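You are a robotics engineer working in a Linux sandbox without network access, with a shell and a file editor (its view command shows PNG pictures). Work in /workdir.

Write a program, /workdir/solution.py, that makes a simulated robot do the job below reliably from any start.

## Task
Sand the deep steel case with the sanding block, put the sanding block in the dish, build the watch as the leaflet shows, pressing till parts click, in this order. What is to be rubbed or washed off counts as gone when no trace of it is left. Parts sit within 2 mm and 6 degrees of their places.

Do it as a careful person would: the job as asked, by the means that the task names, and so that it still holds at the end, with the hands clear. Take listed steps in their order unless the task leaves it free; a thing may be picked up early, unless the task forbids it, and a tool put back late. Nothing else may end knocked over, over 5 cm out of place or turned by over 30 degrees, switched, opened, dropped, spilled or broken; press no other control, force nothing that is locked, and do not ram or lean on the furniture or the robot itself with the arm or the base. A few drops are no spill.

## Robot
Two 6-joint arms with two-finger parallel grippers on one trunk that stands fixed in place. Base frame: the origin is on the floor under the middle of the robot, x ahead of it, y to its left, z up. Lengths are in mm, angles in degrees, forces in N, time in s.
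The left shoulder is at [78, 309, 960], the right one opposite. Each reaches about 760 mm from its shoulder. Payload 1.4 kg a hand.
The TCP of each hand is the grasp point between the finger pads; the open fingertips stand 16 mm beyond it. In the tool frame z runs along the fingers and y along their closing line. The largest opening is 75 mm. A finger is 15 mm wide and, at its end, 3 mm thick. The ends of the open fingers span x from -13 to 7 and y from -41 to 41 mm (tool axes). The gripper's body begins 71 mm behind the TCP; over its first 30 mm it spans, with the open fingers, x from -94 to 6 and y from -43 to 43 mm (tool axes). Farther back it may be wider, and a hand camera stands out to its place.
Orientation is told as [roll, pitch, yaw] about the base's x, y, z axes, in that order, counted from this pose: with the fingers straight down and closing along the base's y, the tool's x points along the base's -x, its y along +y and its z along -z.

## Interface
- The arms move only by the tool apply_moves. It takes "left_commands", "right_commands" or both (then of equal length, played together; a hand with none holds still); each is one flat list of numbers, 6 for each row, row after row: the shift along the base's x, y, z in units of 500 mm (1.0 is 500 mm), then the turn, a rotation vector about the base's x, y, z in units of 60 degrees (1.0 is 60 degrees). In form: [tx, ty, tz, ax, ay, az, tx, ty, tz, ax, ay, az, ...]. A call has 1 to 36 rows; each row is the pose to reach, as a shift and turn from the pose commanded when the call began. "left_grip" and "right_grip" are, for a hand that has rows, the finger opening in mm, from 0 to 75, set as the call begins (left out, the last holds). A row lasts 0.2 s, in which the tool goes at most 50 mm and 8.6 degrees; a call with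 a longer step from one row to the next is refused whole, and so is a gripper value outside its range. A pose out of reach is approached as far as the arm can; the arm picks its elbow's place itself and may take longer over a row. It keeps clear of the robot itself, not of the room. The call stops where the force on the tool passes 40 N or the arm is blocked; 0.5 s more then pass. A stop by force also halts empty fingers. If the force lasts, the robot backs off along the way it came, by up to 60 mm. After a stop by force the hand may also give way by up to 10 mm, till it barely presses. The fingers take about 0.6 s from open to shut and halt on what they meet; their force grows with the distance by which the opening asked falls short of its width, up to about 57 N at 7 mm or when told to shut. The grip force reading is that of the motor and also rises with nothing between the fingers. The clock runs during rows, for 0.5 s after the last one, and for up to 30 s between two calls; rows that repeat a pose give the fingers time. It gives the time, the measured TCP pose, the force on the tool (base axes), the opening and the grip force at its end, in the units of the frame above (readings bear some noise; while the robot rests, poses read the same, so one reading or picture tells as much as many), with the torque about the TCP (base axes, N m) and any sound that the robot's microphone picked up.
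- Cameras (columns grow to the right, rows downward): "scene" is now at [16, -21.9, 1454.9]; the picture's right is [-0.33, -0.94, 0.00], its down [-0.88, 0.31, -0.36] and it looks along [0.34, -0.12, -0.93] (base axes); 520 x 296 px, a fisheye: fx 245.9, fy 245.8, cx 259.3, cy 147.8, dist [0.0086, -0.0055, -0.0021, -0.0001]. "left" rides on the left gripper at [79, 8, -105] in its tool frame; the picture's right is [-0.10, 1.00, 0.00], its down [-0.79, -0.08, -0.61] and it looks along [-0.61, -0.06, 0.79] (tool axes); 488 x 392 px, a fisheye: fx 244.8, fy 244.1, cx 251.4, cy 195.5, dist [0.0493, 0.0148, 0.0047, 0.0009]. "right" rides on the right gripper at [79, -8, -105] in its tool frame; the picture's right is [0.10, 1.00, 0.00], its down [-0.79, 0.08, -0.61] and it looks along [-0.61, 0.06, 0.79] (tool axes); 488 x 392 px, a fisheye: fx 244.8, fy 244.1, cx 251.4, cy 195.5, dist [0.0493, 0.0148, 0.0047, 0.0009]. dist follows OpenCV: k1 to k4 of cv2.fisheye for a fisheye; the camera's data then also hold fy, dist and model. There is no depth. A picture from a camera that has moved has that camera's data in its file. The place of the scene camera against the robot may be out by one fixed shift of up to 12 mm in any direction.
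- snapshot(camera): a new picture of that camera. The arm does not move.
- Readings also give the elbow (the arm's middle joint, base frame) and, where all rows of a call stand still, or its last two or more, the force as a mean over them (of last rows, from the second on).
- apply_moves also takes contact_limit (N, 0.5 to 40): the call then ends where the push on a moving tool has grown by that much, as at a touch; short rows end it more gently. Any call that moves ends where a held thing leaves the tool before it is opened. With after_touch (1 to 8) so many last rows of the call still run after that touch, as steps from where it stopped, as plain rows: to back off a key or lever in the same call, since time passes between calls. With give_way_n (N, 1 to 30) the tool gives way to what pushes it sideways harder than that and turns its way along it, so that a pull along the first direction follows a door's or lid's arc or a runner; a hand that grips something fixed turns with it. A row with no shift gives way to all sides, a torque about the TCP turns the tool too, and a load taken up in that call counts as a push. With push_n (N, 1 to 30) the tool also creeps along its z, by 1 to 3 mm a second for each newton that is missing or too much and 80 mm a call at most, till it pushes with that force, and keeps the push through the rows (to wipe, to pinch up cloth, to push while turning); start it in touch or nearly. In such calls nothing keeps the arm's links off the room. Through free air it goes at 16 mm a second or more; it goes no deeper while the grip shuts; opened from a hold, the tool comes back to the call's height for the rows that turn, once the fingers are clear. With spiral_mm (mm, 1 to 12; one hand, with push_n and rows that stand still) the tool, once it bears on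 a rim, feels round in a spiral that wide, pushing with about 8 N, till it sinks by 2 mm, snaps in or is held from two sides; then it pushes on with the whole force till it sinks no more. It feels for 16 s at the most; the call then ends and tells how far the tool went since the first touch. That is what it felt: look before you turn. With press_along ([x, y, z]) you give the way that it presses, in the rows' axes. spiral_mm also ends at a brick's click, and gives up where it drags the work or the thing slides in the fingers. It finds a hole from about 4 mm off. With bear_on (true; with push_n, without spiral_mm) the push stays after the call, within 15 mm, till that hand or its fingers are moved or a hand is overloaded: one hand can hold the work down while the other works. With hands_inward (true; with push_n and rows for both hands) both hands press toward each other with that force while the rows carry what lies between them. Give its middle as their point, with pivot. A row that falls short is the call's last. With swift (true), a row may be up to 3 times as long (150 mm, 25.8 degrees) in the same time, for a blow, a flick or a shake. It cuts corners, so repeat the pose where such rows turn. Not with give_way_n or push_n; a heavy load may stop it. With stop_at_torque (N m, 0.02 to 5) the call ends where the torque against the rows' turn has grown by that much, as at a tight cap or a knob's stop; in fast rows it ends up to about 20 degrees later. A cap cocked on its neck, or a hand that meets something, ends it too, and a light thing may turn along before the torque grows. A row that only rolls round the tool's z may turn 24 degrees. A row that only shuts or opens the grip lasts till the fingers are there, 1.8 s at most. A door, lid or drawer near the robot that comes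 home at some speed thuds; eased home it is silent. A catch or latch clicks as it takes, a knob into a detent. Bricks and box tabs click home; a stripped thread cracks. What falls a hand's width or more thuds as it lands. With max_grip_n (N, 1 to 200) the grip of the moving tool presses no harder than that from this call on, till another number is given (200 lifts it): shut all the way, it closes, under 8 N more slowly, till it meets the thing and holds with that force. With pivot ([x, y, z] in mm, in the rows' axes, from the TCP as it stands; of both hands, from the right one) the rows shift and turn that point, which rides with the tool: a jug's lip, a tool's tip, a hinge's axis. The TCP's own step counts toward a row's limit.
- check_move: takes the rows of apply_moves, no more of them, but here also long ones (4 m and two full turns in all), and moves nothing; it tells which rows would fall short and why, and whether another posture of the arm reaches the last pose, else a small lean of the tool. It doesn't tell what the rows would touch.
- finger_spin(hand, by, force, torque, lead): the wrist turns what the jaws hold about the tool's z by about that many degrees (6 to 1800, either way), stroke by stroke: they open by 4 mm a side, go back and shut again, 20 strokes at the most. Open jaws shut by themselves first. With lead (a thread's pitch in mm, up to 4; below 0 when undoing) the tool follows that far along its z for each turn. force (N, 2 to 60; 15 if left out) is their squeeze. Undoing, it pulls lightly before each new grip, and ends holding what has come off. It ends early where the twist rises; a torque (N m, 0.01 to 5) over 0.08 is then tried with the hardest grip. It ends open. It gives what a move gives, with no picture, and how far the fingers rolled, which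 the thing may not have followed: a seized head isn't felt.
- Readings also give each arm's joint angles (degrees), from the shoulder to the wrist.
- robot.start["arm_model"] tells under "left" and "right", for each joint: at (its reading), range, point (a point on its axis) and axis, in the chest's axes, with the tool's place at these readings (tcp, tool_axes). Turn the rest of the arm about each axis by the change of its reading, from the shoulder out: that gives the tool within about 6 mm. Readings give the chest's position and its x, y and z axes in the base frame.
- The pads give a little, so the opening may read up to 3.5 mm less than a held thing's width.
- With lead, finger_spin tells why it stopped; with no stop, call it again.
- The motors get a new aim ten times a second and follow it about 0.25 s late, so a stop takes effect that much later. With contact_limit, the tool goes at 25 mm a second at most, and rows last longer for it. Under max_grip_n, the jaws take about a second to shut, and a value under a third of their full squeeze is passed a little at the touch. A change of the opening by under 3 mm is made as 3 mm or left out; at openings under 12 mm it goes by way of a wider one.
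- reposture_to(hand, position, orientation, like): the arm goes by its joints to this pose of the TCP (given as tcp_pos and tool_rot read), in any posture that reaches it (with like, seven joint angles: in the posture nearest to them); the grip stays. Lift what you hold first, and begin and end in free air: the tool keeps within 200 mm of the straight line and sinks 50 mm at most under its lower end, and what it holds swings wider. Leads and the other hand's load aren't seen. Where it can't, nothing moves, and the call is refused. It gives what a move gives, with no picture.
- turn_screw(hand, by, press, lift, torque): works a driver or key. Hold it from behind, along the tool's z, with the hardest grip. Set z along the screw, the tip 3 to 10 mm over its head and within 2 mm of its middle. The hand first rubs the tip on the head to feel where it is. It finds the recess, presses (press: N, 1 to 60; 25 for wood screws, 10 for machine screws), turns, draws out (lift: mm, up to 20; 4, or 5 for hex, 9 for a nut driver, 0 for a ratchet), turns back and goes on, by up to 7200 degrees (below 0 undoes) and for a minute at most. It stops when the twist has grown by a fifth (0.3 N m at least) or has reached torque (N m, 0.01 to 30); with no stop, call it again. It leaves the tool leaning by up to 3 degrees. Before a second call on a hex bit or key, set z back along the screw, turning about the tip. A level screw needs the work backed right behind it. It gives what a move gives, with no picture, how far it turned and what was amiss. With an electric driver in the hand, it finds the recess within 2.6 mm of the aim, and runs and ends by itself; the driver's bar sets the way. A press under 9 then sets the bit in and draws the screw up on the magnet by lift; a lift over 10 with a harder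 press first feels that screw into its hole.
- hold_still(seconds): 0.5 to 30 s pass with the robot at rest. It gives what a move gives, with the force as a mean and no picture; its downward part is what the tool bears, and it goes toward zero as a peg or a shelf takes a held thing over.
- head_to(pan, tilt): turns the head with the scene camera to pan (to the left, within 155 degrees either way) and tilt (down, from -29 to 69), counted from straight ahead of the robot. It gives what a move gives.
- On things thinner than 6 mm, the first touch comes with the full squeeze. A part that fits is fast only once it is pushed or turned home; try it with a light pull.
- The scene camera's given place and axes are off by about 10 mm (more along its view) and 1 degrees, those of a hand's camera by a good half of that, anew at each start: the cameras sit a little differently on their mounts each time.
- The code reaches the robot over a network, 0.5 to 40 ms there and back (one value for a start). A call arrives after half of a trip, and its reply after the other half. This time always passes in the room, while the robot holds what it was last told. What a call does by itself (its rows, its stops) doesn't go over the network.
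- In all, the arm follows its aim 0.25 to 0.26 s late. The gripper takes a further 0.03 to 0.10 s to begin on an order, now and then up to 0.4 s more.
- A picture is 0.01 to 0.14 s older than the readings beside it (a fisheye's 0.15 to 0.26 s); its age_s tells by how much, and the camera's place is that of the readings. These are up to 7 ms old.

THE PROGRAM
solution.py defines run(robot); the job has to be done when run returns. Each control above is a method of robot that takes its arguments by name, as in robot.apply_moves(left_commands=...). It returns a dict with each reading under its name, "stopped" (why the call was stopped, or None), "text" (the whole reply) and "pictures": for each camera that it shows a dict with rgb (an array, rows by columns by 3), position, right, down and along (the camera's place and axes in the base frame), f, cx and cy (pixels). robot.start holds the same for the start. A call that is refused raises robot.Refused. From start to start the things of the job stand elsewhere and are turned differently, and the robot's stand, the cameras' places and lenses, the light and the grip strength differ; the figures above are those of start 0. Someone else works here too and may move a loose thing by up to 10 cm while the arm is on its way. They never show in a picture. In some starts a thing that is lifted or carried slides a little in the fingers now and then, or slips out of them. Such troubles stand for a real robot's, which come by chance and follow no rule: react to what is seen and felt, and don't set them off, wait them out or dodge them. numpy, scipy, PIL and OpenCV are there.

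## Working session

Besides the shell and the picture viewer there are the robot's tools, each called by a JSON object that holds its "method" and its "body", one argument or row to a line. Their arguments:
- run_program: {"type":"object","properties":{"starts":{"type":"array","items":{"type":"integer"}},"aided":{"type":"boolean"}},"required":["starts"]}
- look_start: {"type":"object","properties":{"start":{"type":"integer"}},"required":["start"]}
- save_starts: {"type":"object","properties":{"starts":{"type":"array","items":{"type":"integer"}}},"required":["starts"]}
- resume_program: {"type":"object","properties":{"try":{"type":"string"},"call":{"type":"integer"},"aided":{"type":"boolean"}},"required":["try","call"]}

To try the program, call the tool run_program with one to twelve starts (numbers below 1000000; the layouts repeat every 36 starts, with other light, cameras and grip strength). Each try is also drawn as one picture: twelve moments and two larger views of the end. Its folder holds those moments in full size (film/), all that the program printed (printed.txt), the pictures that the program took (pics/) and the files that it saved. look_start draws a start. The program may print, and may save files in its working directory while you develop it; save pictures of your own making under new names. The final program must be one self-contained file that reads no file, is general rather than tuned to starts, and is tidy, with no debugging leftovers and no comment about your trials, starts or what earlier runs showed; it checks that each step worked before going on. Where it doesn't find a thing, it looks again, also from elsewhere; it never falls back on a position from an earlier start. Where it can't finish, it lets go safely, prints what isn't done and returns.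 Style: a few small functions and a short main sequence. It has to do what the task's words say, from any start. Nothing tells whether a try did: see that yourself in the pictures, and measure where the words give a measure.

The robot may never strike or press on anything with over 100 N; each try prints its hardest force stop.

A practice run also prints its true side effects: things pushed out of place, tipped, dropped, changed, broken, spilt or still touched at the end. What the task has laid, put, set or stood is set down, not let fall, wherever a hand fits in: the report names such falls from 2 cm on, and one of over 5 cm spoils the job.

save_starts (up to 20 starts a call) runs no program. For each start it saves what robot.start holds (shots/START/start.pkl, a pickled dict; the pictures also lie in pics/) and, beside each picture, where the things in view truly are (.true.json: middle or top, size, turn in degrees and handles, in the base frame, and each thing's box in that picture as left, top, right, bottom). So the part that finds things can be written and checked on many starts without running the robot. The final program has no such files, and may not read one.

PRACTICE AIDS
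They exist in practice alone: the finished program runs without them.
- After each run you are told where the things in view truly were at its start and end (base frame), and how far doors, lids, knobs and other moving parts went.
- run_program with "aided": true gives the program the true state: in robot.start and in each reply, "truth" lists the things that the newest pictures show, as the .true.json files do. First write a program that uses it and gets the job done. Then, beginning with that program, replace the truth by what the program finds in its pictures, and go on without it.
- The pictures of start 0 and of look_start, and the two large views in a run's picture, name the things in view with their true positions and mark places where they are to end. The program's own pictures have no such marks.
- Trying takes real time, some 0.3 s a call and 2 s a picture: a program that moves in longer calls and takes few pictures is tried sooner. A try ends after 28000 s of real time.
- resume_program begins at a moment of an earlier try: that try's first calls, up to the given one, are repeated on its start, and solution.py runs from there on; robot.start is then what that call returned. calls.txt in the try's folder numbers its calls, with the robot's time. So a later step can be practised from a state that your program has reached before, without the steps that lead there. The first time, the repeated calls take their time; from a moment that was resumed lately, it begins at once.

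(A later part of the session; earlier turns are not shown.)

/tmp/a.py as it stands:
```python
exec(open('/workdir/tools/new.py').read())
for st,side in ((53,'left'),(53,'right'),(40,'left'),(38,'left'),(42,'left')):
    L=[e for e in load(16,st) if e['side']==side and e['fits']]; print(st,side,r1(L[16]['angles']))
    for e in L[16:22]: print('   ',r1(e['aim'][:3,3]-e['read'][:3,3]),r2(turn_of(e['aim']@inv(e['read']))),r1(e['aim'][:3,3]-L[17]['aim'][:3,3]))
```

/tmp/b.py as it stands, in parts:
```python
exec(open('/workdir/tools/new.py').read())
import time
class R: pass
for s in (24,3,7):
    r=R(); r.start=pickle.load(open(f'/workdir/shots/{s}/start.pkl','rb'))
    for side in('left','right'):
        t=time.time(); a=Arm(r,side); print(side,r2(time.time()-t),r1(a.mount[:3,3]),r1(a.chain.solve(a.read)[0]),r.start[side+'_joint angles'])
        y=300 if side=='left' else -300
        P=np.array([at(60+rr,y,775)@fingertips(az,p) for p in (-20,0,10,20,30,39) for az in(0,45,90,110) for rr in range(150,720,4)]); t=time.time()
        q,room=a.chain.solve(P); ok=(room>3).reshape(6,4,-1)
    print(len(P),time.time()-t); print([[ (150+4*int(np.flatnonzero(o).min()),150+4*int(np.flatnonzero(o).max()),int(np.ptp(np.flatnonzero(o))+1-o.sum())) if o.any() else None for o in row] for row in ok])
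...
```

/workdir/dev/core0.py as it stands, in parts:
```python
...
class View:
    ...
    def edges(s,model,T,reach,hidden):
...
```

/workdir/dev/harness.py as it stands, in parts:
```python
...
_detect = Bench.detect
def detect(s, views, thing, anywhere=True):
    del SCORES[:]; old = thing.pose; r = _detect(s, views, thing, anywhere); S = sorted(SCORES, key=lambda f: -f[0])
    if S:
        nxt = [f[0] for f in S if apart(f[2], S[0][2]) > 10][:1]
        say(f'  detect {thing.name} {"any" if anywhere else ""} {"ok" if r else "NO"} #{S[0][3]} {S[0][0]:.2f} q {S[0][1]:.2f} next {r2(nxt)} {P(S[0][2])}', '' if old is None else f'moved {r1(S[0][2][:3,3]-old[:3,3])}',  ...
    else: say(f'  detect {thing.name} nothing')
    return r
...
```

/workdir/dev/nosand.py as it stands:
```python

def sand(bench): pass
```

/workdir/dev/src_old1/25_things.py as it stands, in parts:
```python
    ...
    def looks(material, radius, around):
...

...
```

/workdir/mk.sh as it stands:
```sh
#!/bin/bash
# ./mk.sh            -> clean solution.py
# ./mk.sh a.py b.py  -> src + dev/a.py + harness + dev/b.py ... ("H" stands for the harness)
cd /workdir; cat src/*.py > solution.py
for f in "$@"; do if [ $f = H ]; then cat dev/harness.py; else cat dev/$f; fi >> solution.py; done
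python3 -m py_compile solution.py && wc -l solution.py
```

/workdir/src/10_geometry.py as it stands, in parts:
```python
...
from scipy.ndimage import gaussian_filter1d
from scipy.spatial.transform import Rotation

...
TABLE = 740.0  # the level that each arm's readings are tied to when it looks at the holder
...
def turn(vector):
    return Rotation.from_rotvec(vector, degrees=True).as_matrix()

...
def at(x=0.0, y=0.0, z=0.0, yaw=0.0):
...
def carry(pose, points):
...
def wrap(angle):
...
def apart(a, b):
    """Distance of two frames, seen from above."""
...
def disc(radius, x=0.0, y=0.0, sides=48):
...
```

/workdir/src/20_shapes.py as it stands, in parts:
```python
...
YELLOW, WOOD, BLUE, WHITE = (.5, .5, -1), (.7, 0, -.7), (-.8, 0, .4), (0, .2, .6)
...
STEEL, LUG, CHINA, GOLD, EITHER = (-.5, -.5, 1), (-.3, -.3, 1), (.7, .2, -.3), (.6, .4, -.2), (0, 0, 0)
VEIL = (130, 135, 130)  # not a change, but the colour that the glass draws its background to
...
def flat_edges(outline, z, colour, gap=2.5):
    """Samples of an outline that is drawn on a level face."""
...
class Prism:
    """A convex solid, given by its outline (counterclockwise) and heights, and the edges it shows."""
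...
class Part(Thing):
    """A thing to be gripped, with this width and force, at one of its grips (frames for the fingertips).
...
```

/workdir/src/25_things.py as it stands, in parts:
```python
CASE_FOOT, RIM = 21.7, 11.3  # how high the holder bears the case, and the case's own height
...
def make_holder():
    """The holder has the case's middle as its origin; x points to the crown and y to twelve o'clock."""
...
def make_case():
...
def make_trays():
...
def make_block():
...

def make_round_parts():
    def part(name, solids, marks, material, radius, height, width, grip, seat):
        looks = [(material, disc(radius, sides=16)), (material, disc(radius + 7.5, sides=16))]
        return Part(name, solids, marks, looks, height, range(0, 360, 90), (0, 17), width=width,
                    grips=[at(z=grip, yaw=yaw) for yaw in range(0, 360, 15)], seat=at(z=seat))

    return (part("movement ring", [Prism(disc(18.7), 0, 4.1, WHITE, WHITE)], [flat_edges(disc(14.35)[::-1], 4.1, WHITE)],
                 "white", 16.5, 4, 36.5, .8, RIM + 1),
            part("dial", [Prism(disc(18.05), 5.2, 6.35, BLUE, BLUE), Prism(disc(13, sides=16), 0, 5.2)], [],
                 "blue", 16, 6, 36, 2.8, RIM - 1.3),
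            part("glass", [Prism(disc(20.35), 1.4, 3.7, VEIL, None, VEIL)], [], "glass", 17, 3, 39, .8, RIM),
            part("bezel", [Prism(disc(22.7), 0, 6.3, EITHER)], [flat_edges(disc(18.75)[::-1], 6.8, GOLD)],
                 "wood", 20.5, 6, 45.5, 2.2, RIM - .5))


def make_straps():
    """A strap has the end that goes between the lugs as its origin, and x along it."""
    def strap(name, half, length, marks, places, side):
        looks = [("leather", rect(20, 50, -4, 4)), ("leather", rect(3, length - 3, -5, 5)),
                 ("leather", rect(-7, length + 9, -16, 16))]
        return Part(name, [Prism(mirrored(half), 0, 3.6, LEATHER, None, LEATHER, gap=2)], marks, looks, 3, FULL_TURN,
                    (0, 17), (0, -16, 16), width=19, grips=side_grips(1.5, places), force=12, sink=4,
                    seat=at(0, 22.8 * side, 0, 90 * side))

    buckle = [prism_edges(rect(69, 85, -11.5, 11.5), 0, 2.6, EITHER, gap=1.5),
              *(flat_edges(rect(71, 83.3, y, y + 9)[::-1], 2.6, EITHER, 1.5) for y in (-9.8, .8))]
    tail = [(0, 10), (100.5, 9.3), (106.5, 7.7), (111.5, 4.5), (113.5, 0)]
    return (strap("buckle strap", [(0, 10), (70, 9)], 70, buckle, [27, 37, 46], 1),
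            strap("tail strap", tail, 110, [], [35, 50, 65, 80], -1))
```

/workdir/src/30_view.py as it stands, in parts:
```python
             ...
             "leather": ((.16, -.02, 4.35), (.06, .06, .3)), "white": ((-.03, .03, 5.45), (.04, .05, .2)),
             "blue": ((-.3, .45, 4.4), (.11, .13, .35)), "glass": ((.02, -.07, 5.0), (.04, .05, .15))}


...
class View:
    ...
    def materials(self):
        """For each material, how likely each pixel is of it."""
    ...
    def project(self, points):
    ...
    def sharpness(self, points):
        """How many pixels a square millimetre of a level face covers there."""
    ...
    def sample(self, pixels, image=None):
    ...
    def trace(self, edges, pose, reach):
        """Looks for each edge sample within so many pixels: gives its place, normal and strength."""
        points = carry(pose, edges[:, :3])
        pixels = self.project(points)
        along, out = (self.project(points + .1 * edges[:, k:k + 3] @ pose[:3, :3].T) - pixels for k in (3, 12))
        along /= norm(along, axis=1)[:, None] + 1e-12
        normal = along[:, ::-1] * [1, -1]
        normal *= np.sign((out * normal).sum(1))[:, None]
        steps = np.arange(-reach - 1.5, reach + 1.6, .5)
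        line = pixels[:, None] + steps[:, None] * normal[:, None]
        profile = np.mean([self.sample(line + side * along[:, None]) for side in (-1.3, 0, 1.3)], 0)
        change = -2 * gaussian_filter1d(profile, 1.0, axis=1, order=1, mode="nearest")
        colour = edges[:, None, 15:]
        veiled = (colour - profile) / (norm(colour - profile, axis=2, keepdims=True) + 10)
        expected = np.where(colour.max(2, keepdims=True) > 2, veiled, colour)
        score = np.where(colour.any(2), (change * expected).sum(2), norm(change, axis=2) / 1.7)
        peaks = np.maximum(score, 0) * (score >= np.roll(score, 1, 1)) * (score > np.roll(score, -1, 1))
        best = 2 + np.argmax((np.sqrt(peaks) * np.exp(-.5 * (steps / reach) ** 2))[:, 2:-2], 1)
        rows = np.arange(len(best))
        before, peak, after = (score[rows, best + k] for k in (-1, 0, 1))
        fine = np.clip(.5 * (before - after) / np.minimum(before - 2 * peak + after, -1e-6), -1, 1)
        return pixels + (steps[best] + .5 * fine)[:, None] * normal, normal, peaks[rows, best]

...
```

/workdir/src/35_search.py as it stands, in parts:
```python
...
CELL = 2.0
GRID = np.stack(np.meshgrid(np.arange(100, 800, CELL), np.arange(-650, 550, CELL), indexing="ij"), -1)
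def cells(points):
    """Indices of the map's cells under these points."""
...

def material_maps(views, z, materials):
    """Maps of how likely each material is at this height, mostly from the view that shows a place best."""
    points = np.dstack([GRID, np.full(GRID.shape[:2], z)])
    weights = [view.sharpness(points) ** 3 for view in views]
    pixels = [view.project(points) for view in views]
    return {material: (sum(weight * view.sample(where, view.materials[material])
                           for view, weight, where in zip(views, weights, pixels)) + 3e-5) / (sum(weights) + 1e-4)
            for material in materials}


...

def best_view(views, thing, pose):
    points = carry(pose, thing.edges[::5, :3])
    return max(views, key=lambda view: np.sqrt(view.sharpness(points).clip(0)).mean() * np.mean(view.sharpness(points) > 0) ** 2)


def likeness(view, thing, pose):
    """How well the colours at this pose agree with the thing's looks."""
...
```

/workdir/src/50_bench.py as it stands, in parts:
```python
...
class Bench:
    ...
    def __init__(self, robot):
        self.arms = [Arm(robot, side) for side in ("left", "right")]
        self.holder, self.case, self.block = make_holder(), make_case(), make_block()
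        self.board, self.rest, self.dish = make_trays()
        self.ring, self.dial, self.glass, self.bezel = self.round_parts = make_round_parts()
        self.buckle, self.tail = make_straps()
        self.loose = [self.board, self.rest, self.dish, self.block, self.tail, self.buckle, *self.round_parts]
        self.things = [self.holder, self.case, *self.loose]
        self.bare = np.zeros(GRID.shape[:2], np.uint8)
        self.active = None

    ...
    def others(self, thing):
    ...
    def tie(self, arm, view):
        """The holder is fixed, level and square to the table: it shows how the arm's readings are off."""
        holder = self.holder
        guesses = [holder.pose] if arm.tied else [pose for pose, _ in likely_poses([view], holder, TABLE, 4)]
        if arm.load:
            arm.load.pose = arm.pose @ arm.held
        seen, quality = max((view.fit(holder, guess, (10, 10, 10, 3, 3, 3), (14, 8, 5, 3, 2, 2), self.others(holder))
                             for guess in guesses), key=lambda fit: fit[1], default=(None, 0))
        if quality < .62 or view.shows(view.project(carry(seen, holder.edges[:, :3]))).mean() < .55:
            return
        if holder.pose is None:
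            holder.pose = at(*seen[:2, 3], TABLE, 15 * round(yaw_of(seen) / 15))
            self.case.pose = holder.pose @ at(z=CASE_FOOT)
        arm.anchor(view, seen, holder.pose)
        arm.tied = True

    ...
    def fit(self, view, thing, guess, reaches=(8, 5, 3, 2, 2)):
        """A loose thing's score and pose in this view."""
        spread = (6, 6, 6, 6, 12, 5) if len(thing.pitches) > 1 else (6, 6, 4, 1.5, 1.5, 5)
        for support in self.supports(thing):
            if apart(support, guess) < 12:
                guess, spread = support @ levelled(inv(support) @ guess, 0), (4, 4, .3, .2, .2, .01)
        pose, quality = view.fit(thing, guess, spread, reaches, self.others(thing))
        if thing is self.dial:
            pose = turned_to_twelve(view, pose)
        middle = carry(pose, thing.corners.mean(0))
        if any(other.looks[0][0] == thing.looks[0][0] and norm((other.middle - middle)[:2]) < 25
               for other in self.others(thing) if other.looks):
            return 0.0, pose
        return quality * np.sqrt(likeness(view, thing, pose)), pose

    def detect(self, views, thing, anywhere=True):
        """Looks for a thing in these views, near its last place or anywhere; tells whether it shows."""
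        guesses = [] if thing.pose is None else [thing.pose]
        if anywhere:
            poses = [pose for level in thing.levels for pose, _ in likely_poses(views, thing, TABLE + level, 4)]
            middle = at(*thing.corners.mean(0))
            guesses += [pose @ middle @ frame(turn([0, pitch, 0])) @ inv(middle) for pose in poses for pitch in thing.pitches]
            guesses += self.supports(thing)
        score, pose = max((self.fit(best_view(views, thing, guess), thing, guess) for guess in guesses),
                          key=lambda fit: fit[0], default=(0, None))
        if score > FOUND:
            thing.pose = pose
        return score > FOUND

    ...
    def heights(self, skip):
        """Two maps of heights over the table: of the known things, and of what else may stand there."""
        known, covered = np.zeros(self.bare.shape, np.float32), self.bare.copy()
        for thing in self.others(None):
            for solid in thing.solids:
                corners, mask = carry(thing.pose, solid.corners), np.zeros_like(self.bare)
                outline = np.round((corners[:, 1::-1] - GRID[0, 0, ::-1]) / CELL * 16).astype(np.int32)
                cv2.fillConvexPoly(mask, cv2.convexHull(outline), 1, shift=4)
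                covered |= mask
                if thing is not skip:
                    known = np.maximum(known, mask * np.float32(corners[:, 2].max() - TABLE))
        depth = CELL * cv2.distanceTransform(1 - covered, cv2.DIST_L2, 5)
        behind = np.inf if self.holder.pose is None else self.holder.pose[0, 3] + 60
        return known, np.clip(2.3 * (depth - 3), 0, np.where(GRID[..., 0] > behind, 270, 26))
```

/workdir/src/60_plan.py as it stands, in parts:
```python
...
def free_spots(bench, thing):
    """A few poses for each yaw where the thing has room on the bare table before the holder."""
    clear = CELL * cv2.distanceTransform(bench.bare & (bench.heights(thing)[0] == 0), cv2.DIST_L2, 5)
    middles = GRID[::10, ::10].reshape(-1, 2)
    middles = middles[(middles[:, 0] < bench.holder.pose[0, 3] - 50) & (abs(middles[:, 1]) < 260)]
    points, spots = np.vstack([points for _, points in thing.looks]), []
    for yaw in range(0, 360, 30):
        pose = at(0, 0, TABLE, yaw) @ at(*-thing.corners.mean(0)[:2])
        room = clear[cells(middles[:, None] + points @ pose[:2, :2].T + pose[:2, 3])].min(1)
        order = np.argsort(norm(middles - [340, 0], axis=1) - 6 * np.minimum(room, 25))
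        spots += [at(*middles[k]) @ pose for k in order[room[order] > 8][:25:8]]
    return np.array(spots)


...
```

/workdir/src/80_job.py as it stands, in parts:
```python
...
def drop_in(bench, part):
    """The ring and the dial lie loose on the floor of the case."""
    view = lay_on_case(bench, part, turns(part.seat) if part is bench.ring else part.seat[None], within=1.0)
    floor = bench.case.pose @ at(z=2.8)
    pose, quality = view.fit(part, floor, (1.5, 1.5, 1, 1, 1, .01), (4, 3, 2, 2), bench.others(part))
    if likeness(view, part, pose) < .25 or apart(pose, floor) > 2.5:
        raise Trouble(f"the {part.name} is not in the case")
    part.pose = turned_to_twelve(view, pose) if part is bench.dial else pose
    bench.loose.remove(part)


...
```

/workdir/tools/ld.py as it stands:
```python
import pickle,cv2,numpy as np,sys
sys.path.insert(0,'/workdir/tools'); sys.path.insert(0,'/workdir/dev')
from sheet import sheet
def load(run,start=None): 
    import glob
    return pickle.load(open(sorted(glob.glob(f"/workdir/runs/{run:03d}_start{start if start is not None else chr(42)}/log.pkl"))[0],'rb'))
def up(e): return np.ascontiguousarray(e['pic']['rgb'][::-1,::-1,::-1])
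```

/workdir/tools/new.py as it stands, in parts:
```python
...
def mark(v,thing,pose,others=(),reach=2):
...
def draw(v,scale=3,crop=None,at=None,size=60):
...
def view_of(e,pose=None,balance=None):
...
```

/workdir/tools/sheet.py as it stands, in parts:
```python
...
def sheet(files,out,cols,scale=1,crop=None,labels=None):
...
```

```bash
cd /workdir; python3 - <<'E'
import re
def sub(f,a,b,n=1):
    s=open(f).read(); assert s.count(a)>=1,(f,a); assert n==0 or s.count(a)==n,(f,a,s.count(a)); open(f,'w').write(s.replace(a,b))
open('tools/ed.py','w').write('''def sub(f,a,b,n=1):
    import glob
    f=glob.glob('/workdir/src/'+f+'*')[0] if '/' not in f else f
    s=open(f).read(); assert s.count(a)>=1,(f,a); assert n==0 or s.count(a)==n,(f,a,s.count(a)); open(f,'w').write(s.replace(a,b))
def cut(f,a,b,new):
    """replace from the start of a up to (not including) b"""
    import glob
    f=glob.glob('/workdir/src/'+f+'*')[0] if '/' not in f else f
    s=open(f).read(); assert s.count(a)==1,(f,a,s.count(a)); i=s.index(a); j=s.index(b,i+1) if b else len(s); open(f,'w').write(s[:i]+new+s[j:])
''')
exec(open('tools/ed.py').read())
sub('10','from scipy.spatial','from scipy.signal import fftconvolve\nfrom scipy.spatial')
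cut('30','        steps = np.arange(-reach - 1.5','        rows = np.arange(len(best))','''        steps = np.arange(-reach - 2.5, reach + 2.6, .5)
        line = pixels[:, None] + steps[:, None] * normal[:, None]
        profile = np.mean([self.sample(line + side * along[:, None]) for side in (-1.3, 0, 1.3)], 0)
        colour, blur = edges[:, None, 15:], 1.0
        if colour.max() > 2:
            hue = colour - profile - (colour - profile).mean(2, keepdims=True)
            colour, blur = 2 * hue / (norm(hue, axis=2, keepdims=True) + 10), 2.0
        change = -2 * gaussian_filter1d(profile, blur, axis=1, order=1, mode="nearest")
        score = np.where(colour.any(2), (change * colour).sum(2), norm(change, axis=2) / 1.7)
        peaks = np.maximum(score, 0) * (score >= np.roll(score, 1, 1)) * (score > np.roll(score, -1, 1))
        best = 4 + np.argmax((np.sqrt(peaks) * np.exp(-.5 * (steps / reach) ** 2))[:, 4:-4], 1)
''')
cut('35','def material_maps','def best_view','''def from_above(views, z, images):
    """A map of the views' images at this height, mostly from the view that shows a place best."""
    points = np.dstack([GRID, np.full(GRID.shape[:2], z)])
    weights = [view.sharpness(points)[..., None] ** 3 for view in views]
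    return sum(weight * np.atleast_3d(view.sample(view.project(points), image))
               for view, weight, image in zip(views, weights, images)) / (sum(weights) + 1e-4)


def by_colours(views, thing, z):
    """Rows of x, y, yaw and how well the colours there agree with the thing's looks."""
    maps = {material: from_above(views, z, [view.materials[material] - .3 for view in views])[..., 0] + .3
            for material in {material for material, _ in thing.looks}}
    material, points = thing.looks[0]
    starts = GRID[maps[material] > .5]
    starts, found = starts[::len(starts) // 4000 + 1], []
    for yaw in thing.yaws:
        spin = turn([0, 0, yaw])[:2, :2].T
        origins = starts - points[0] @ spin
        shares = [maps[material][cells(origins[:, None] + spots @ spin)].mean(1) for material, spots in thing.looks]
        found.append(np.c_[origins, np.full(len(origins), yaw), np.prod(shares[:-1], 0) * (1 - shares[-1]) ** 2])
    return np.vstack(found)


def by_roundness(views, thing, z):
    """The same for a round part that shines or is clear: how well the edges there follow its outline."""
    picture = cv2.GaussianBlur(from_above(views, z, [view.rgb for view in views]), (0, 0), .6)
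    slope = np.gradient(picture, axis=0) + 1j * np.gradient(picture, axis=1)
    offsets = CELL * (np.arange(-14, 15)[:, None] + 1j * np.arange(-14, 15))
    band = np.exp(-(abs(offsets) - thing.width / 2) ** 2 / 4)
    scores = fftconvolve((slope ** 2).sum(2) / ((abs(slope) ** 2).sum(2) + 8),
                         band / band.sum() * np.exp(-2j * np.angle(offsets)), "same").real
    return np.dstack([GRID, 0 * scores, scores])[scores > .2]


def likely_poses(views, thing, z, count):
    """The poses at this height where the views look most like the thing."""
    found, best = (by_colours if thing.looks else by_roundness)(views, thing, z + thing.height), []
    while len(best) < count and found[:, 3].max(initial=0) > .1:
        x, y, yaw, _ = found[found[:, 3].argmax()]
        best.append(at(x, y, z, yaw))
        found = found[(norm(found[:, :2] - [x, y], axis=1) > 12) | (abs(wrap(found[:, 2] - yaw)) > 20)]
    return best


''')
sub('50','[pose for pose, _ in likely_poses([view], holder, TABLE, 4)]','likely_poses([view], holder, TABLE, 4)')
sub('50','for pose, _ in likely_poses(views, thing, TABLE + level, 4)]','for pose in likely_poses(views, thing, TABLE + level, 5)]')
cut('50','        middle = carry(pose, thing.corners.mean(0))','    def detect','''        middle = carry(pose, thing.corners.mean(0))
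        kind = next((kind for kind in (self.trays, self.straps, self.round_parts) if thing in kind), ())
        if any(other in kind and other in self.loose and norm((other.middle - middle)[:2]) < 25
               for other in self.others(thing)):
            return 0.0, pose
        return quality * (np.sqrt(likeness(view, thing, pose)) if thing.looks else quality), pose

''')
sub('50','self.board, self.rest, self.dish = make_trays()','self.board, self.rest, self.dish = self.trays = make_trays()')
sub('50','self.buckle, self.tail = make_straps()','self.buckle, self.tail = self.straps = make_straps()')
sub('50','[self.board, self.rest, self.dish, self.block, self.tail, self.buckle, *self.round_parts]','[*self.trays, self.block, self.tail, self.buckle, self.dial, self.ring, self.bezel, self.glass]')
sub('50','cv2.distanceTransform(1 - covered, cv2.DIST_L2, 5)','cv2.distanceTransform(1 - covered, cv2.DIST_L2, 5).clip(0, 200)')
cut('25','def make_round_parts','def make_straps','''def make_round_parts():
    def part(name, solids, marks, looks, height, width, grip, seat):
        return Part(name, solids, marks, looks, height, levels=(0, 17), width=width,
                    grips=[at(z=grip, yaw=yaw) for yaw in range(0, 360, 15)], seat=at(z=seat))

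    face = [("blue", disc(16, sides=16)), ("blue", disc(23.5, sides=16))]
    return (part("movement ring", [Prism(disc(18.7), 0, 4.1, WHITE, WHITE)],
                 [flat_edges(disc(14.35)[::-1], 4.1, WHITE)], [], 4, 36.5, .8, RIM + 1),
            part("dial", [Prism(disc(18.05), 5.2, 6.35, BLUE, BLUE), Prism(disc(13, sides=16), 0, 5.2)],
                 [], face, 6, 36, 2.8, RIM - 1.3),
            part("glass", [Prism(disc(20.35), 1.4, 3.7, VEIL, None, VEIL)], [], [], 3, 39, .8, RIM),
            part("bezel", [Prism(disc(22.7), 0, 6.3, EITHER)],
                 [flat_edges(disc(18.75)[::-1], 6.8, GOLD)], [], 6, 45.5, 2.2, RIM - .5))


''')
sub('60','points, spots = np.vstack([points for _, points in thing.looks]), []','points, spots = thing.edges[:, :2], []')
sub('60','room[order] > 8','room[order] > 14')
sub('80','if likeness(view, part, pose) < .25 or apart(pose, floor) > 2.5:','if quality < .5 or apart(pose, floor) > 2.5:')
sub('30',''',
             "blue": ((-.3, .45, 4.4), (.11, .13, .35)), "glass": ((.02, -.07, 5.0), (.04, .05, .15))}''',''',
             "blue": ((-.3, .45, 4.4), (.11, .13, .35)), "grey": ((.02, -.07, 5.0), (.04, .05, .15))}''')
E
./mk.sh nosand.py H
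```

```text
1422 solution.py
```

{"method": "run_program", "body": {
  "starts": [24,12,9],
  "aided": true
}}

```text
start 24: the program ran to its end; ended at 369 s after 191 calls; force stops 0; side effects: none; picture: runs/018_start24/film.png
truly, at the start (base frame, mm): sanding block middle [349.0, 115.0, 751.0], turned -127.0 degrees; deep steel case middle [472.0, 100.0, 768.0], turned -90.0 degrees; dish top [480.0, -125.0, 744.0], turned -90.0 degrees; movement ring middle [416.0, 302.0, 759.0], turned -120.0 degrees; dial movement middle [381.0, 241.0, 760.0], turned 170.0 degrees; domed watch glass middle [367.0, 330.0, 759.0], turned -120.0 degrees; fluted bezel middle [332.0, 269.0, 760.0], turned -120.0 degrees; buckle strap middle [321.0, -181.0, 742.0], turned 14.0 degrees; tail strap middle [347.0, -25.0, 759.0], turned -92.0 degrees; strap rest middle [325.0, -25.0, 748.0], turned -92.0 degrees; watch parts board middle [374.0, 285.0, 749.0], turned -120.0 degrees; dish middle [480.0, -125.0, 747.0], turned -90.0 degrees; watch leaflet middle [655.0, 77.0, 873.0], turned -94.0 degrees; red tin middle [390.0, -345.0, 752.0], turned -80.0 degrees
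truly, at the end (base frame, mm): sanding block middle [477.0, -123.0, 755.0], turned 150.0 degrees; deep steel case middle [472.0, 100.0, 768.0], turned -90.0 degrees; dish top [480.0, -125.0, 744.0], turned -90.0 degrees; dial movement middle [470.0, 101.0, 768.0], turned -90.0 degrees; domed watch glass middle [367.0, 330.0, 759.0], turned -120.0 degrees; fluted bezel middle [332.0, 269.0, 760.0], turned -120.0 degrees; buckle strap middle [321.0, -181.0, 742.0], turned 14.0 degrees; tail strap middle [347.0, -25.0, 759.0], turned -92.0 degrees; parcel box left front ear middle [369.0, -442.0, 741.0], turned to -0.0 degrees (shut 90.0, open 0.0); red tin middle [390.0, -345.0, 752.0], turned -80.0 degrees; parcel box inner wall middle [321.0, -570.0, 741.0], turned to 0.0 degrees (shut 90.0, open 0.0); parcel box wall top middle [346.0, -570.0, 741.0], turned to -0.0 degrees (shut 90.0, open 0.0); watch parts board middle [374.0, 285.0, 749.0], turned -120.0 degrees; parcel box front wall middle [371.0, -570.0, 741.0], turned to -0.0 degrees (shut 90.0, open 0.0); parcel box left side middle [461.0, -442.0, 741.0], turned to 0.0 degrees (shut 90.0, open 0.0); strap carton middle [510.0, -350.0, 749.0], turned -6.0 degrees
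truly, parts that move: parcel box left front ear turns from 90 (shut) to 0 (open) degrees: -0 at the start, -0 to -0 on the way, -0 at the end; parcel box left side turns from 90 (shut) to 0 (open) degrees: 0 at the start, 0 to 0 on the way, 0 at the end; parcel box inner wall turns from 90 (shut) to 0 (open) degrees: 0 at the start, 0 to 0 on the way, 0 at the end; parcel box wall top turns from 90 (shut) to 0 (open) degrees: -0 at the start, -0 to -0 on the way, -0 at the end; parcel box front wall turns from 90 (shut) to 0 (open) degrees: -0 at the start, -0 to -0 on the way, -0 at the end
trying again: the dish had moved
trying again: the dish had moved
trying again: the movement ring is gone
trying again: the movement ring is gone
trying again: the glass is gone
trying again: the glass is gone
trying again: the glass is gone
trying again: the glass is gone
trying again: the glass is gone
the glass is gone; not done: fitting the glass, fitting the bezel, fitting the buckle strap, fitting the tail strap

start 12: the program ran to its end; ended at 524 s after 246 calls; force stops 0; side effects: none; picture: runs/018_start12/film.png
truly, at the start (base frame, mm): sanding block middle [324.0, -40.0, 751.0], turned 22.0 degrees; deep steel case middle [472.0, 0.0, 768.0], turned -90.0 degrees; dish top [480.0, -225.0, 744.0], turned -90.0 degrees; movement ring middle [487.0, 216.0, 759.0], turned -98.0 degrees; dial movement middle [477.0, 146.0, 760.0], turned -168.0 degrees; domed watch glass middle [432.0, 224.0, 759.0], turned -98.0 degrees; fluted bezel middle [422.0, 154.0, 760.0], turned -98.0 degrees; buckle strap middle [305.0, -131.0, 759.0], turned -32.0 degrees; tail strap middle [362.0, -152.0, 759.0], turned -79.0 degrees; strap rest middle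 [341.0, -157.0, 748.0], turned -79.0 degrees; watch parts board middle [455.0, 185.0, 749.0], turned -98.0 degrees; dish middle [480.0, -225.0, 747.0], turned -90.0 degrees
truly, at the end (base frame, mm): sanding block middle [479.0, -223.0, 755.0], turned -90.0 degrees; deep steel case middle [472.0, 1.0, 768.0], turned -86.0 degrees; dish top [480.0, -225.0, 744.0], turned -90.0 degrees; dial movement middle [470.0, 1.0, 768.0], turned -84.0 degrees; domed watch glass middle [470.0, 1.0, 776.0], turned -90.0 degrees; fluted bezel middle [422.0, 154.0, 760.0], turned -98.0 degrees; buckle strap middle [305.0, -131.0, 759.0], turned -32.0 degrees; tail strap middle [362.0, -152.0, 759.0], turned -79.0 degrees; red tin middle [380.0, -440.0, 752.0], turned -81.0 degrees; parcel box left front ear middle [368.0, -542.0, 741.0], turned to -0.0 degrees (shut 90.0, open 0.0); parcel box left side middle [461.0, -542.0, 741.0], turned to 0.0 degrees (shut 90.0, open 0.0); strap carton middle [510.0, -450.0, 749.0], turned -6.0 degrees; parcel box inner wall middle [321.0, -670.0, 741.0], turned to 0.0 degrees (shut 90.0, open 0.0); parcel box wall top middle [346.0, -670.0, 741.0], turned to -0.0 degrees (shut 90.0, open 0.0); parcel box front wall middle [371.0, -670.0, 741.0], turned to -0.0 degrees (shut 90.0, open 0.0); strap rest middle [341.0, -157.0, 748.0], turned -79.0 degrees
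truly, parts that move: parcel box left front ear turns from 90 (shut) to 0 (open) degrees: -0 at the start, -0 to -0 on the way, -0 at the end; parcel box left side turns from 90 (shut) to 0 (open) degrees: 0 at the start, 0 to 0 on the way, 0 at the end; parcel box inner wall turns from 90 (shut) to 0 (open) degrees: 0 at the start, 0 to 0 on the way, 0 at the end; parcel box wall top turns from 90 (shut) to 0 (open) degrees: -0 at the start, -0 to -0 on the way, -0 at the end; parcel box front wall turns from 90 (shut) to 0 (open) degrees: -0 at the start, -0 to -0 on the way, -0 at the end; parcel box left back ear turns from 90 (shut) to 0 (open) degrees: 0 at the start, 0 to 0 on the way, 0 at the end
trying again: the dish had moved
trying again: the dish had moved
trying again: the glass is not on the case
trying again: the fingers missed the glass
trying again: the fingers missed the glass
trying again: the fingers missed the glass
trying again: the fingers missed the glass
the fingers missed the glass; not done: fitting the glass, fitting the bezel, fitting the buckle strap, fitting the tail strap

start 9: the program ran to its end; ended at 276 s after 92 calls; force stops 0; side effects: none; picture: runs/018_start9/film.png
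truly, at the start (base frame, mm): sanding block middle [366.0, 153.0, 751.0], turned -59.0 degrees; deep steel case middle [472.0, 50.0, 768.0], turned -90.0 degrees; dish top [480.0, -175.0, 744.0], turned -90.0 degrees; movement ring middle [398.0, 317.0, 759.0], turned -75.0 degrees; dial movement middle [416.0, 250.0, 760.0], turned -145.0 degrees; domed watch glass middle [344.0, 303.0, 759.0], turned -75.0 degrees; fluted bezel middle [363.0, 235.0, 760.0], turned -75.0 degrees; buckle strap middle [427.0, -199.0, 742.0], turned 97.0 degrees; tail strap middle [362.0, -67.0, 759.0], turned -111.0 degrees; strap rest middle [341.0, -60.0, 748.0], turned -111.0 degrees; watch parts board middle [380.0, 276.0, 749.0], turned -75.0 degrees; dish middle [480.0, -175.0, 747.0], turned -90.0 degrees; watch leaflet middle [663.0, -36.0, 873.0], turned -94.0 degrees; red tin middle [390.0, -395.0, 752.0], turned -80.0 degrees
truly, at the end (base frame, mm): sanding block middle [360.0, 47.0, 751.0], turned -179.0 degrees; deep steel case middle [472.0, 50.0, 768.0], turned -90.0 degrees; dish top [480.0, -175.0, 744.0], turned -90.0 degrees; movement ring middle [398.0, 317.0, 759.0], turned -75.0 degrees; dial movement middle [416.0, 250.0, 760.0], turned -145.0 degrees; domed watch glass middle [344.0, 303.0, 759.0], turned -75.0 degrees; fluted bezel middle [363.0, 235.0, 760.0], turned -75.0 degrees; buckle strap middle [427.0, -199.0, 742.0], turned 97.0 degrees; tail strap middle [362.0, -67.0, 759.0], turned -111.0 degrees; red tin middle [390.0, -395.0, 752.0], turned -80.0 degrees; parcel box left front ear middle [369.0, -492.0, 741.0], turned to -0.0 degrees (shut 90.0, open 0.0); watch parts board middle [380.0, 276.0, 749.0], turned -75.0 degrees; parcel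 box inner wall middle [322.0, -620.0, 741.0], turned to 0.0 degrees (shut 90.0, open 0.0); parcel box left side middle [461.0, -492.0, 741.0], turned to 0.0 degrees (shut 90.0, open 0.0); parcel box wall top middle [346.0, -620.0, 741.0], turned to -0.0 degrees (shut 90.0, open 0.0); parcel box front wall middle [371.0, -620.0, 741.0], turned to -0.0 degrees (shut 90.0, open 0.0)
truly, parts that move: parcel box left front ear turns from 90 (shut) to 0 (open) degrees: -0 at the start, -0 to -0 on the way, -0 at the end; parcel box left side turns from 90 (shut) to 0 (open) degrees: 0 at the start, 0 to 0 on the way, 0 at the end; parcel box inner wall turns from 90 (shut) to 0 (open) degrees: 0 at the start, 0 to 0 on the way, 0 at the end; parcel box wall top turns from 90 (shut) to 0 (open) degrees: -0 at the start, -0 to -0 on the way, -0 at the end; parcel box front wall turns from 90 (shut) to 0 (open) degrees: -0 at the start, -0 to -0 on the way, -0 at the end; parcel box left back ear turns from 90 (shut) to 0 (open) degrees: 0 at the start, 0 to 0 on the way, 0 at the end
trying again: the dish had moved
trying again: the dish had moved
trying again: the dish had moved
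trying again: the dish had moved
trying again: the dish had moved
the dish had moved; not done: putting the block in the dish, looking at the case, fitting the ring, fitting the dial, fitting the glass, fitting the bezel, fitting the buckle strap, fitting the tail strap
```

```bash
cd /workdir; grep -n -A8 -m1 "> land" runs/018_start9/log.txt | cut -c1-210; echo; grep -B3 -A1 "NO" runs/018_start24/log.txt | grep -A40 -m1 "movement ring" | cut -c1-200 | head -40
```

```text
48: 133.5   > land right dish (0.0 0.0 -736.0 yaw -120.0 tilt 0.0) 3 @47
49- 134.9       TEXT ["right hand out of reach, approached as far as the arm can: row 3 (row 3: the arm can't take that pose from this posture; short by 9.0 mm and 0.0 degrees)"] [-1.0, -0.8, 0.0] width 24.2
50- 149.4    look #14 right (478.8 -172.8 58.8 yaw -29.8 tilt 19.9) holder 0.71 shift [0. 0. 0.] | load q 0.88 d [-0.2  0.1  0.3][ 0.2 -0.   0. ] at (476.6 -171.5 49.3 yaw -29.9 tilt 1.0) T[477 -170 50..73 yaw 
51- 149.4      detect dish  ok #14 0.50 q 0.98 next [] (477.0 -174.9 -0.7 yaw 89.4 tilt 0.4) moved [ 1.3 -1.6 -0.6] T[480 -175 0..14 yaw -90.0 tilt 0]
52- 153.7      arrive [1.2 0.9 4.2] [-0.3 -0.1  0.3]
53- 153.7    look #15 right (480.4 -175.5 13.0 yaw -30.3 tilt 20.3) holder 0.45 shift [0. 0. 0.] | load q 0.90 d [-0.2  0.   0.1][ 0.5 -0.3  0. ] at (478.5 -174.3 3.4 yaw -30.5 tilt 0.9) T[478 -174 4..27 yaw 15
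54- 153.7      detect dish  NO #15 0.37 q 0.93 next [] (478.7 -174.6 -1.7 yaw 90.4 tilt 0.3) moved [ 1.7  0.2 -0.9] T[480 -175 0..14 yaw -90.0 tilt 0]
55- 153.7    > search dish @54
56- 159.9     look #16 right (462.2 -172.6 130.4 yaw -0.3 tilt 8.1) holder 0.94 shift [-0.2  0.7 -0.3] | load q 0.89 d [ 0.1 -0.  -0.1][-0.4  0.4  0. ] at (457.7 -172.6 121.6 yaw -0.4 tilt 12.4) T[461 -173 117.

 211.0    route movement ring left tool (414.5 297.4 34.5 yaw -90.0 tilt 8.4) lean 8 goal 0 cpu 0.2
 214.9      arrive [ 0.3 -0.2 -0.1] [ 0.1  0.1 -0.1]
 214.9    look #26 left (414.6 294.9 18.6 yaw -90.1 tilt 8.3) holder 0.13 shift [0. 0. 0.]
 214.9      detect movement ring  NO #26 0.37 q 0.60 next [] (414.6 298.8 15.9 yaw -0.0 tilt 0.8) moved [ 0.3  0.3 -1. ] T[416 302 17..22 yaw -120.0 tilt 0]
 214.9   ! take Trouble('the movement ring is gone')
--
 228.3      detect movement ring  ok #29 0.50 q 0.71 next [] (414.8 297.9 14.8 yaw 0.0 tilt 1.1) moved [ 0.   0.  -0.4] T[416 302 17..22 yaw -120.0 tilt 0]
 231.9      arrive [-0.   0.5 -0.8] [0. 0. 0.]
 231.9    look #30 left (414.8 295.0 15.6 yaw -89.9 tilt 8.6) holder 0.07 shift [0. 0. 0.]
 231.9      detect movement ring  NO #30 0.39 q 0.62 next [] (414.3 298.5 15.6 yaw 0.0 tilt 0.9) moved [-0.5  0.6  0.9] T[416 302 17..22 yaw -120.0 tilt 0]
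 231.9   ! take Trouble('the movement ring is gone')
--
 318.9      arrive [ 0.3 -2.  -0.3] [-0.1  0.1 -0.3]
 322.4      arrive [-0.9 -0.1 -0.8] [-0.1  0.1  0.1]
 322.4    look #45 left (371.1 325.6 15.4 yaw 15.4 tilt 6.8) holder 0.88 shift [0. 0. 0.]
 322.4      detect glass  NO #45 0.09 q 0.29 next [] (368.8 323.8 14.7 yaw 60.3 tilt 0.9) moved [ 0.1 -1.   0.1] T[367 330 17..22 yaw -120.0 tilt 0]
 322.4   ! take Trouble('the glass is gone')
--
 329.0      arrive [-1.9 -0.1 -1.2] [-0.   0.2  0.1]
 332.2      arrive [-0.8  0.3 -0.7] [-0.1  0.  -0.2]
 332.2    look #47 left (372.7 325.4 14.9 yaw 15.0 tilt 7.0) holder 0.91 shift [0. 0. 0.]
 332.2      detect glass  NO #47 0.09 q 0.29 next [] (370.2 323.9 14.3 yaw 60.3 tilt 0.9) moved [-0.  -0.2  0.3] T[367 330 17..22 yaw -120.0 tilt 0]
 332.2   ! take Trouble('the glass is gone')
--
 335.0    route glass left tool (372.1 324.5 31.2 yaw 15.3 tilt 7.1) lean 8 goal 0 cpu 0.1
 338.7      arrive [-0.4  0.1 -0.3] [-0.3  0.3 -0.1]
 338.7    look #49 left (373.6 325.2 15.1 yaw 15.2 tilt 6.7) holder 0.91 shift [0. 0. 0.]
 338.7      detect glass  NO #49 0.23 q 0.48 next [] (370.9 324.2 13.9 yaw 60.3 tilt 0.8) moved [0.2 0.  0.2] T[367 330 17..22 yaw -120.0 tilt 0]
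 338.7   ! take Trouble('the glass is gone')
--
 341.5    route glass left tool (372.5 324.6 31.1 yaw 15.3 tilt 7.2) lean 8 goal 0 cpu 0.1
 345.3      arrive [ 0.7  0.7 -0.1] [ 0.1  0.1 -0. ]
 345.3    look #51 left (375.1 325.8 15.1 yaw 15.3 tilt 7.1) holder 0.90 shift [0. 0. 0.]
 345.3      detect glass  NO #51 0.14 q 0.38 next [] (371.0 324.4 13.5 yaw 60.3 tilt 0.7) moved [-0.1  0.2 -0. ] T[367 330 17..22 yaw -120.0 tilt 0]
 345.3   ! take Trouble('the glass is gone')
--
 348.1    route glass left tool (372.7 324.6 30.7 yaw 15.3 tilt 7.2) lean 8 goal 0 cpu 0.1
 352.0      arrive [-0.7 -0.6 -0.4] [ 0.1  0.3 -0.3]
 352.0    look #53 left (373.9 324.5 14.4 yaw 14.9 tilt 6.9) holder 0.91 shift [0. 0. 0.]
 352.0      detect glass  NO #53 0.14 q 0.38 next [] (371.0 323.9 13.3 yaw 60.3 tilt 0.7) moved [-0.3 -0.3  0.1] T[367 330 17..22 yaw -120.0 tilt 0]
```

```bash
cd /workdir; grep -A32 -m1 "> click_in glass" runs/018_start12/log.txt | cut -c1-210
```

```text
 269.4  > click_in glass 0.00 [(0.0 0.0 -735.0 yaw -0.0 tilt 0.0)] 8 @114
 269.4   > take glass 0.00 None @114
 269.4    route glass left tool (434.6 222.5 30.8 yaw -83.4 tilt 8.0) lean 8 goal 1 cpu 0.2
 281.1    look #36 left (434.0 219.4 44.0 yaw -83.3 tilt 7.9) holder 0.37 shift [0. 0. 0.]
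 281.1      detect glass any ok #36 0.88 q 0.94 next [0.1] (436.8 224.1 14.0 yaw 81.6 tilt 0.7) moved [2.6 0.4 0.7] T[432 224 17..22 yaw -98.0 tilt 0]
 281.1      detect bezel  ok #36 0.60 q 0.78 next [] (426.8 155.3 14.9 yaw -0.0 tilt 1.3) moved [ 1.3  0.9 -0.7] T[422 154 17..24 yaw -98.0 tilt 0]
 281.1    route glass left tool (437.2 222.9 31.5 yaw -83.4 tilt 7.9) lean 8 goal 1 cpu 0.2
 284.8      arrive [-0.1 -0.8 -0.8] [-0.1  0.3 -0.2]
 284.8    look #37 left (437.2 220.0 14.9 yaw -83.6 tilt 8.1) holder 0.09 shift [0. 0. 0.]
 284.8      detect glass  ok #37 1.00 q 1.00 next [] (436.7 222.6 14.5 yaw 81.6 tilt 0.8) moved [-0.1 -1.5  0.5] T[432 224 17..22 yaw -98.0 tilt 0]
 288.3      arrive [ 0.5 -0.2  1.3] [-0.1  0.2  0.1]
 291.9      arrive [ 0.3 -1.  -0.4] [-0.2  0.1 -0.1]
 291.9    look #38 left (437.4 218.2 15.8 yaw -83.6 tilt 7.9) holder 0.09 shift [0. 0. 0.]
 291.9      detect glass  ok #38 1.00 q 1.00 next [] (435.8 222.6 14.2 yaw 81.6 tilt 0.9) moved [-0.9 -0.1 -0.4] T[431 223 17..22 yaw -99.0 tilt 0]
 296.3    look #39 left (434.3 219.6 30.6 yaw -83.4 tilt 7.4) holder 0.08 shift [0. 0. 0.] | load q 0.89 d [-0.1 -0.  -0.2][-0.3 -0.3  0. ] at (433.5 223.3 30.1 yaw 81.6 tilt 1.0) T[429 224 32..38 yaw -99.0 til
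 296.3   route glass left tool (434.5 221.6 46.5 yaw -83.4 tilt 7.4) lean 7 goal 3 cpu 0.0
 296.3   > land left case (0.0 0.0 -728.7 yaw 90.0 tilt 0.0) 0.70 @128
 307.5    look #40 left (476.7 -2.3 45.9 yaw -75.2 tilt 7.9) holder 0.90 shift [ 0.6  0.4 -1.1] | load q 0.17 d [0. 0. 0.][-0. -0. -0.] at (475.4 1.2 45.3 yaw 89.8 tilt 0.4) T[471 2 47..52 yaw -90.0 tilt 0]
 307.5      case (473.9 0.2 21.7 yaw -0.5 tilt 0.0) T[472 -1 22..33 yaw -91.0 tilt 0]
 310.4      arrive [ 1.8 -1.1  3.7] [-0.4 -0.1  0.1]
 313.2      arrive [-0.8  1.1  3.1] [0.2 0.  0.2]
 316.1      arrive [-0.3 -1.4  3.3] [-0.1 -0.1 -0. ]
 316.1    look #41 left (474.8 -4.8 35.4 yaw -75.6 tilt 7.6) holder 0.87 shift [-0.   0.   0.1] | load q 0.14 d [0. 0. 0.][-0. -0. -0.] at (473.6 -1.2 34.9 yaw 89.4 tilt 0.1) T[469 0 36..42 yaw -91.0 tilt 1]
 316.1      case (473.9 0.2 21.7 yaw -1.5 tilt 0.0) T[472 -1 22..33 yaw -91.0 tilt 0]
 319.2      arrive [-0.5 -1.   3.6] [ 0.  -0.  -0.2]
 322.1      arrive [0.2 0.4 3.7] [ 0.3 -0.1 -0. ]
 322.1    look #42 left (475.2 -3.1 35.8 yaw -76.5 tilt 7.2) holder 0.90 shift [-0.1 -0.1  0.1] | load q 0.17 d [0. 0. 0.][-0. -0. -0.] at (474.0 0.4 35.3 yaw 88.5 tilt 0.3) T[470 2 36..42 yaw -92.0 tilt 1]
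 322.1      case (473.9 0.2 21.7 yaw -2.0 tilt 0.0) T[473 -1 22..33 yaw -91.0 tilt 0]
 322.1   > let_go left @144
 326.5   look #43 left (475.2 -2.6 53.7 yaw -76.7 tilt 7.2) holder 0.87 shift [ 0.3 -0.1 -0.5]
 326.5     detect glass  NO #43 0.09 q 0.29 next [] (473.2 2.5 33.0 yaw 88.5 tilt 0.0) moved [-0.8  2.  -2.3] T[470 1 33..38 yaw -90.0 tilt 0]
 326.5  ! click_in Trouble('the glass is not on the case')
 326.5  PRINT trying again: the glass is not on the case
```

```bash
cd /workdir; cat >> tools/new.py <<'E'

def all_things():
    T=[make_holder(),make_case(),*make_trays(),make_block(),*make_round_parts(),*make_straps()]
    return {t.name:t for t in T}
THINGS=all_things()
def last_fit(e,name,best=True):
    F=[f for f in e['fits'] if f[0]==name]; f=max(F,key=lambda f:f[3]) if best else F[-1]; return f
def shot(run,start,i,name,scale=4,size=55,marks=True,pose=None,_C={}):
    if (run,start) not in _C: _C[run,start]=load(run,start)
    e=_C[run,start][i]; f=last_fit(e,name) if pose is None else (name,pose,pose,0,e['pose']); v=view_of(e,f[4])
    if marks:
        oth=[]
        for n,p in e['things'].items():
            if p is not None and n!=name: t=all_things()[n]; t.pose=p; oth.append(t)
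        mark(v,THINGS[name],f[2],oth)
    im=draw(v,scale,at=f[2]@at(*THINGS[name].corners.mean(0)),size=size); cv2.putText(im,f'{start}#{i} q{f[3]:.2f}',(3,14),0,.5,(0,0,255),1); return im
E
python3 - <<'E'
exec(open('/workdir/tools/new.py').read())
sheet([shot(18,24,26,'movement ring'),shot(18,24,45,'glass'),shot(18,12,37,'glass'),shot(18,12,40,'glass'),shot(18,12,41,'glass'),shot(18,12,43,'glass')],'/tmp/a.png',3)
E
```

```text
(no output)
```

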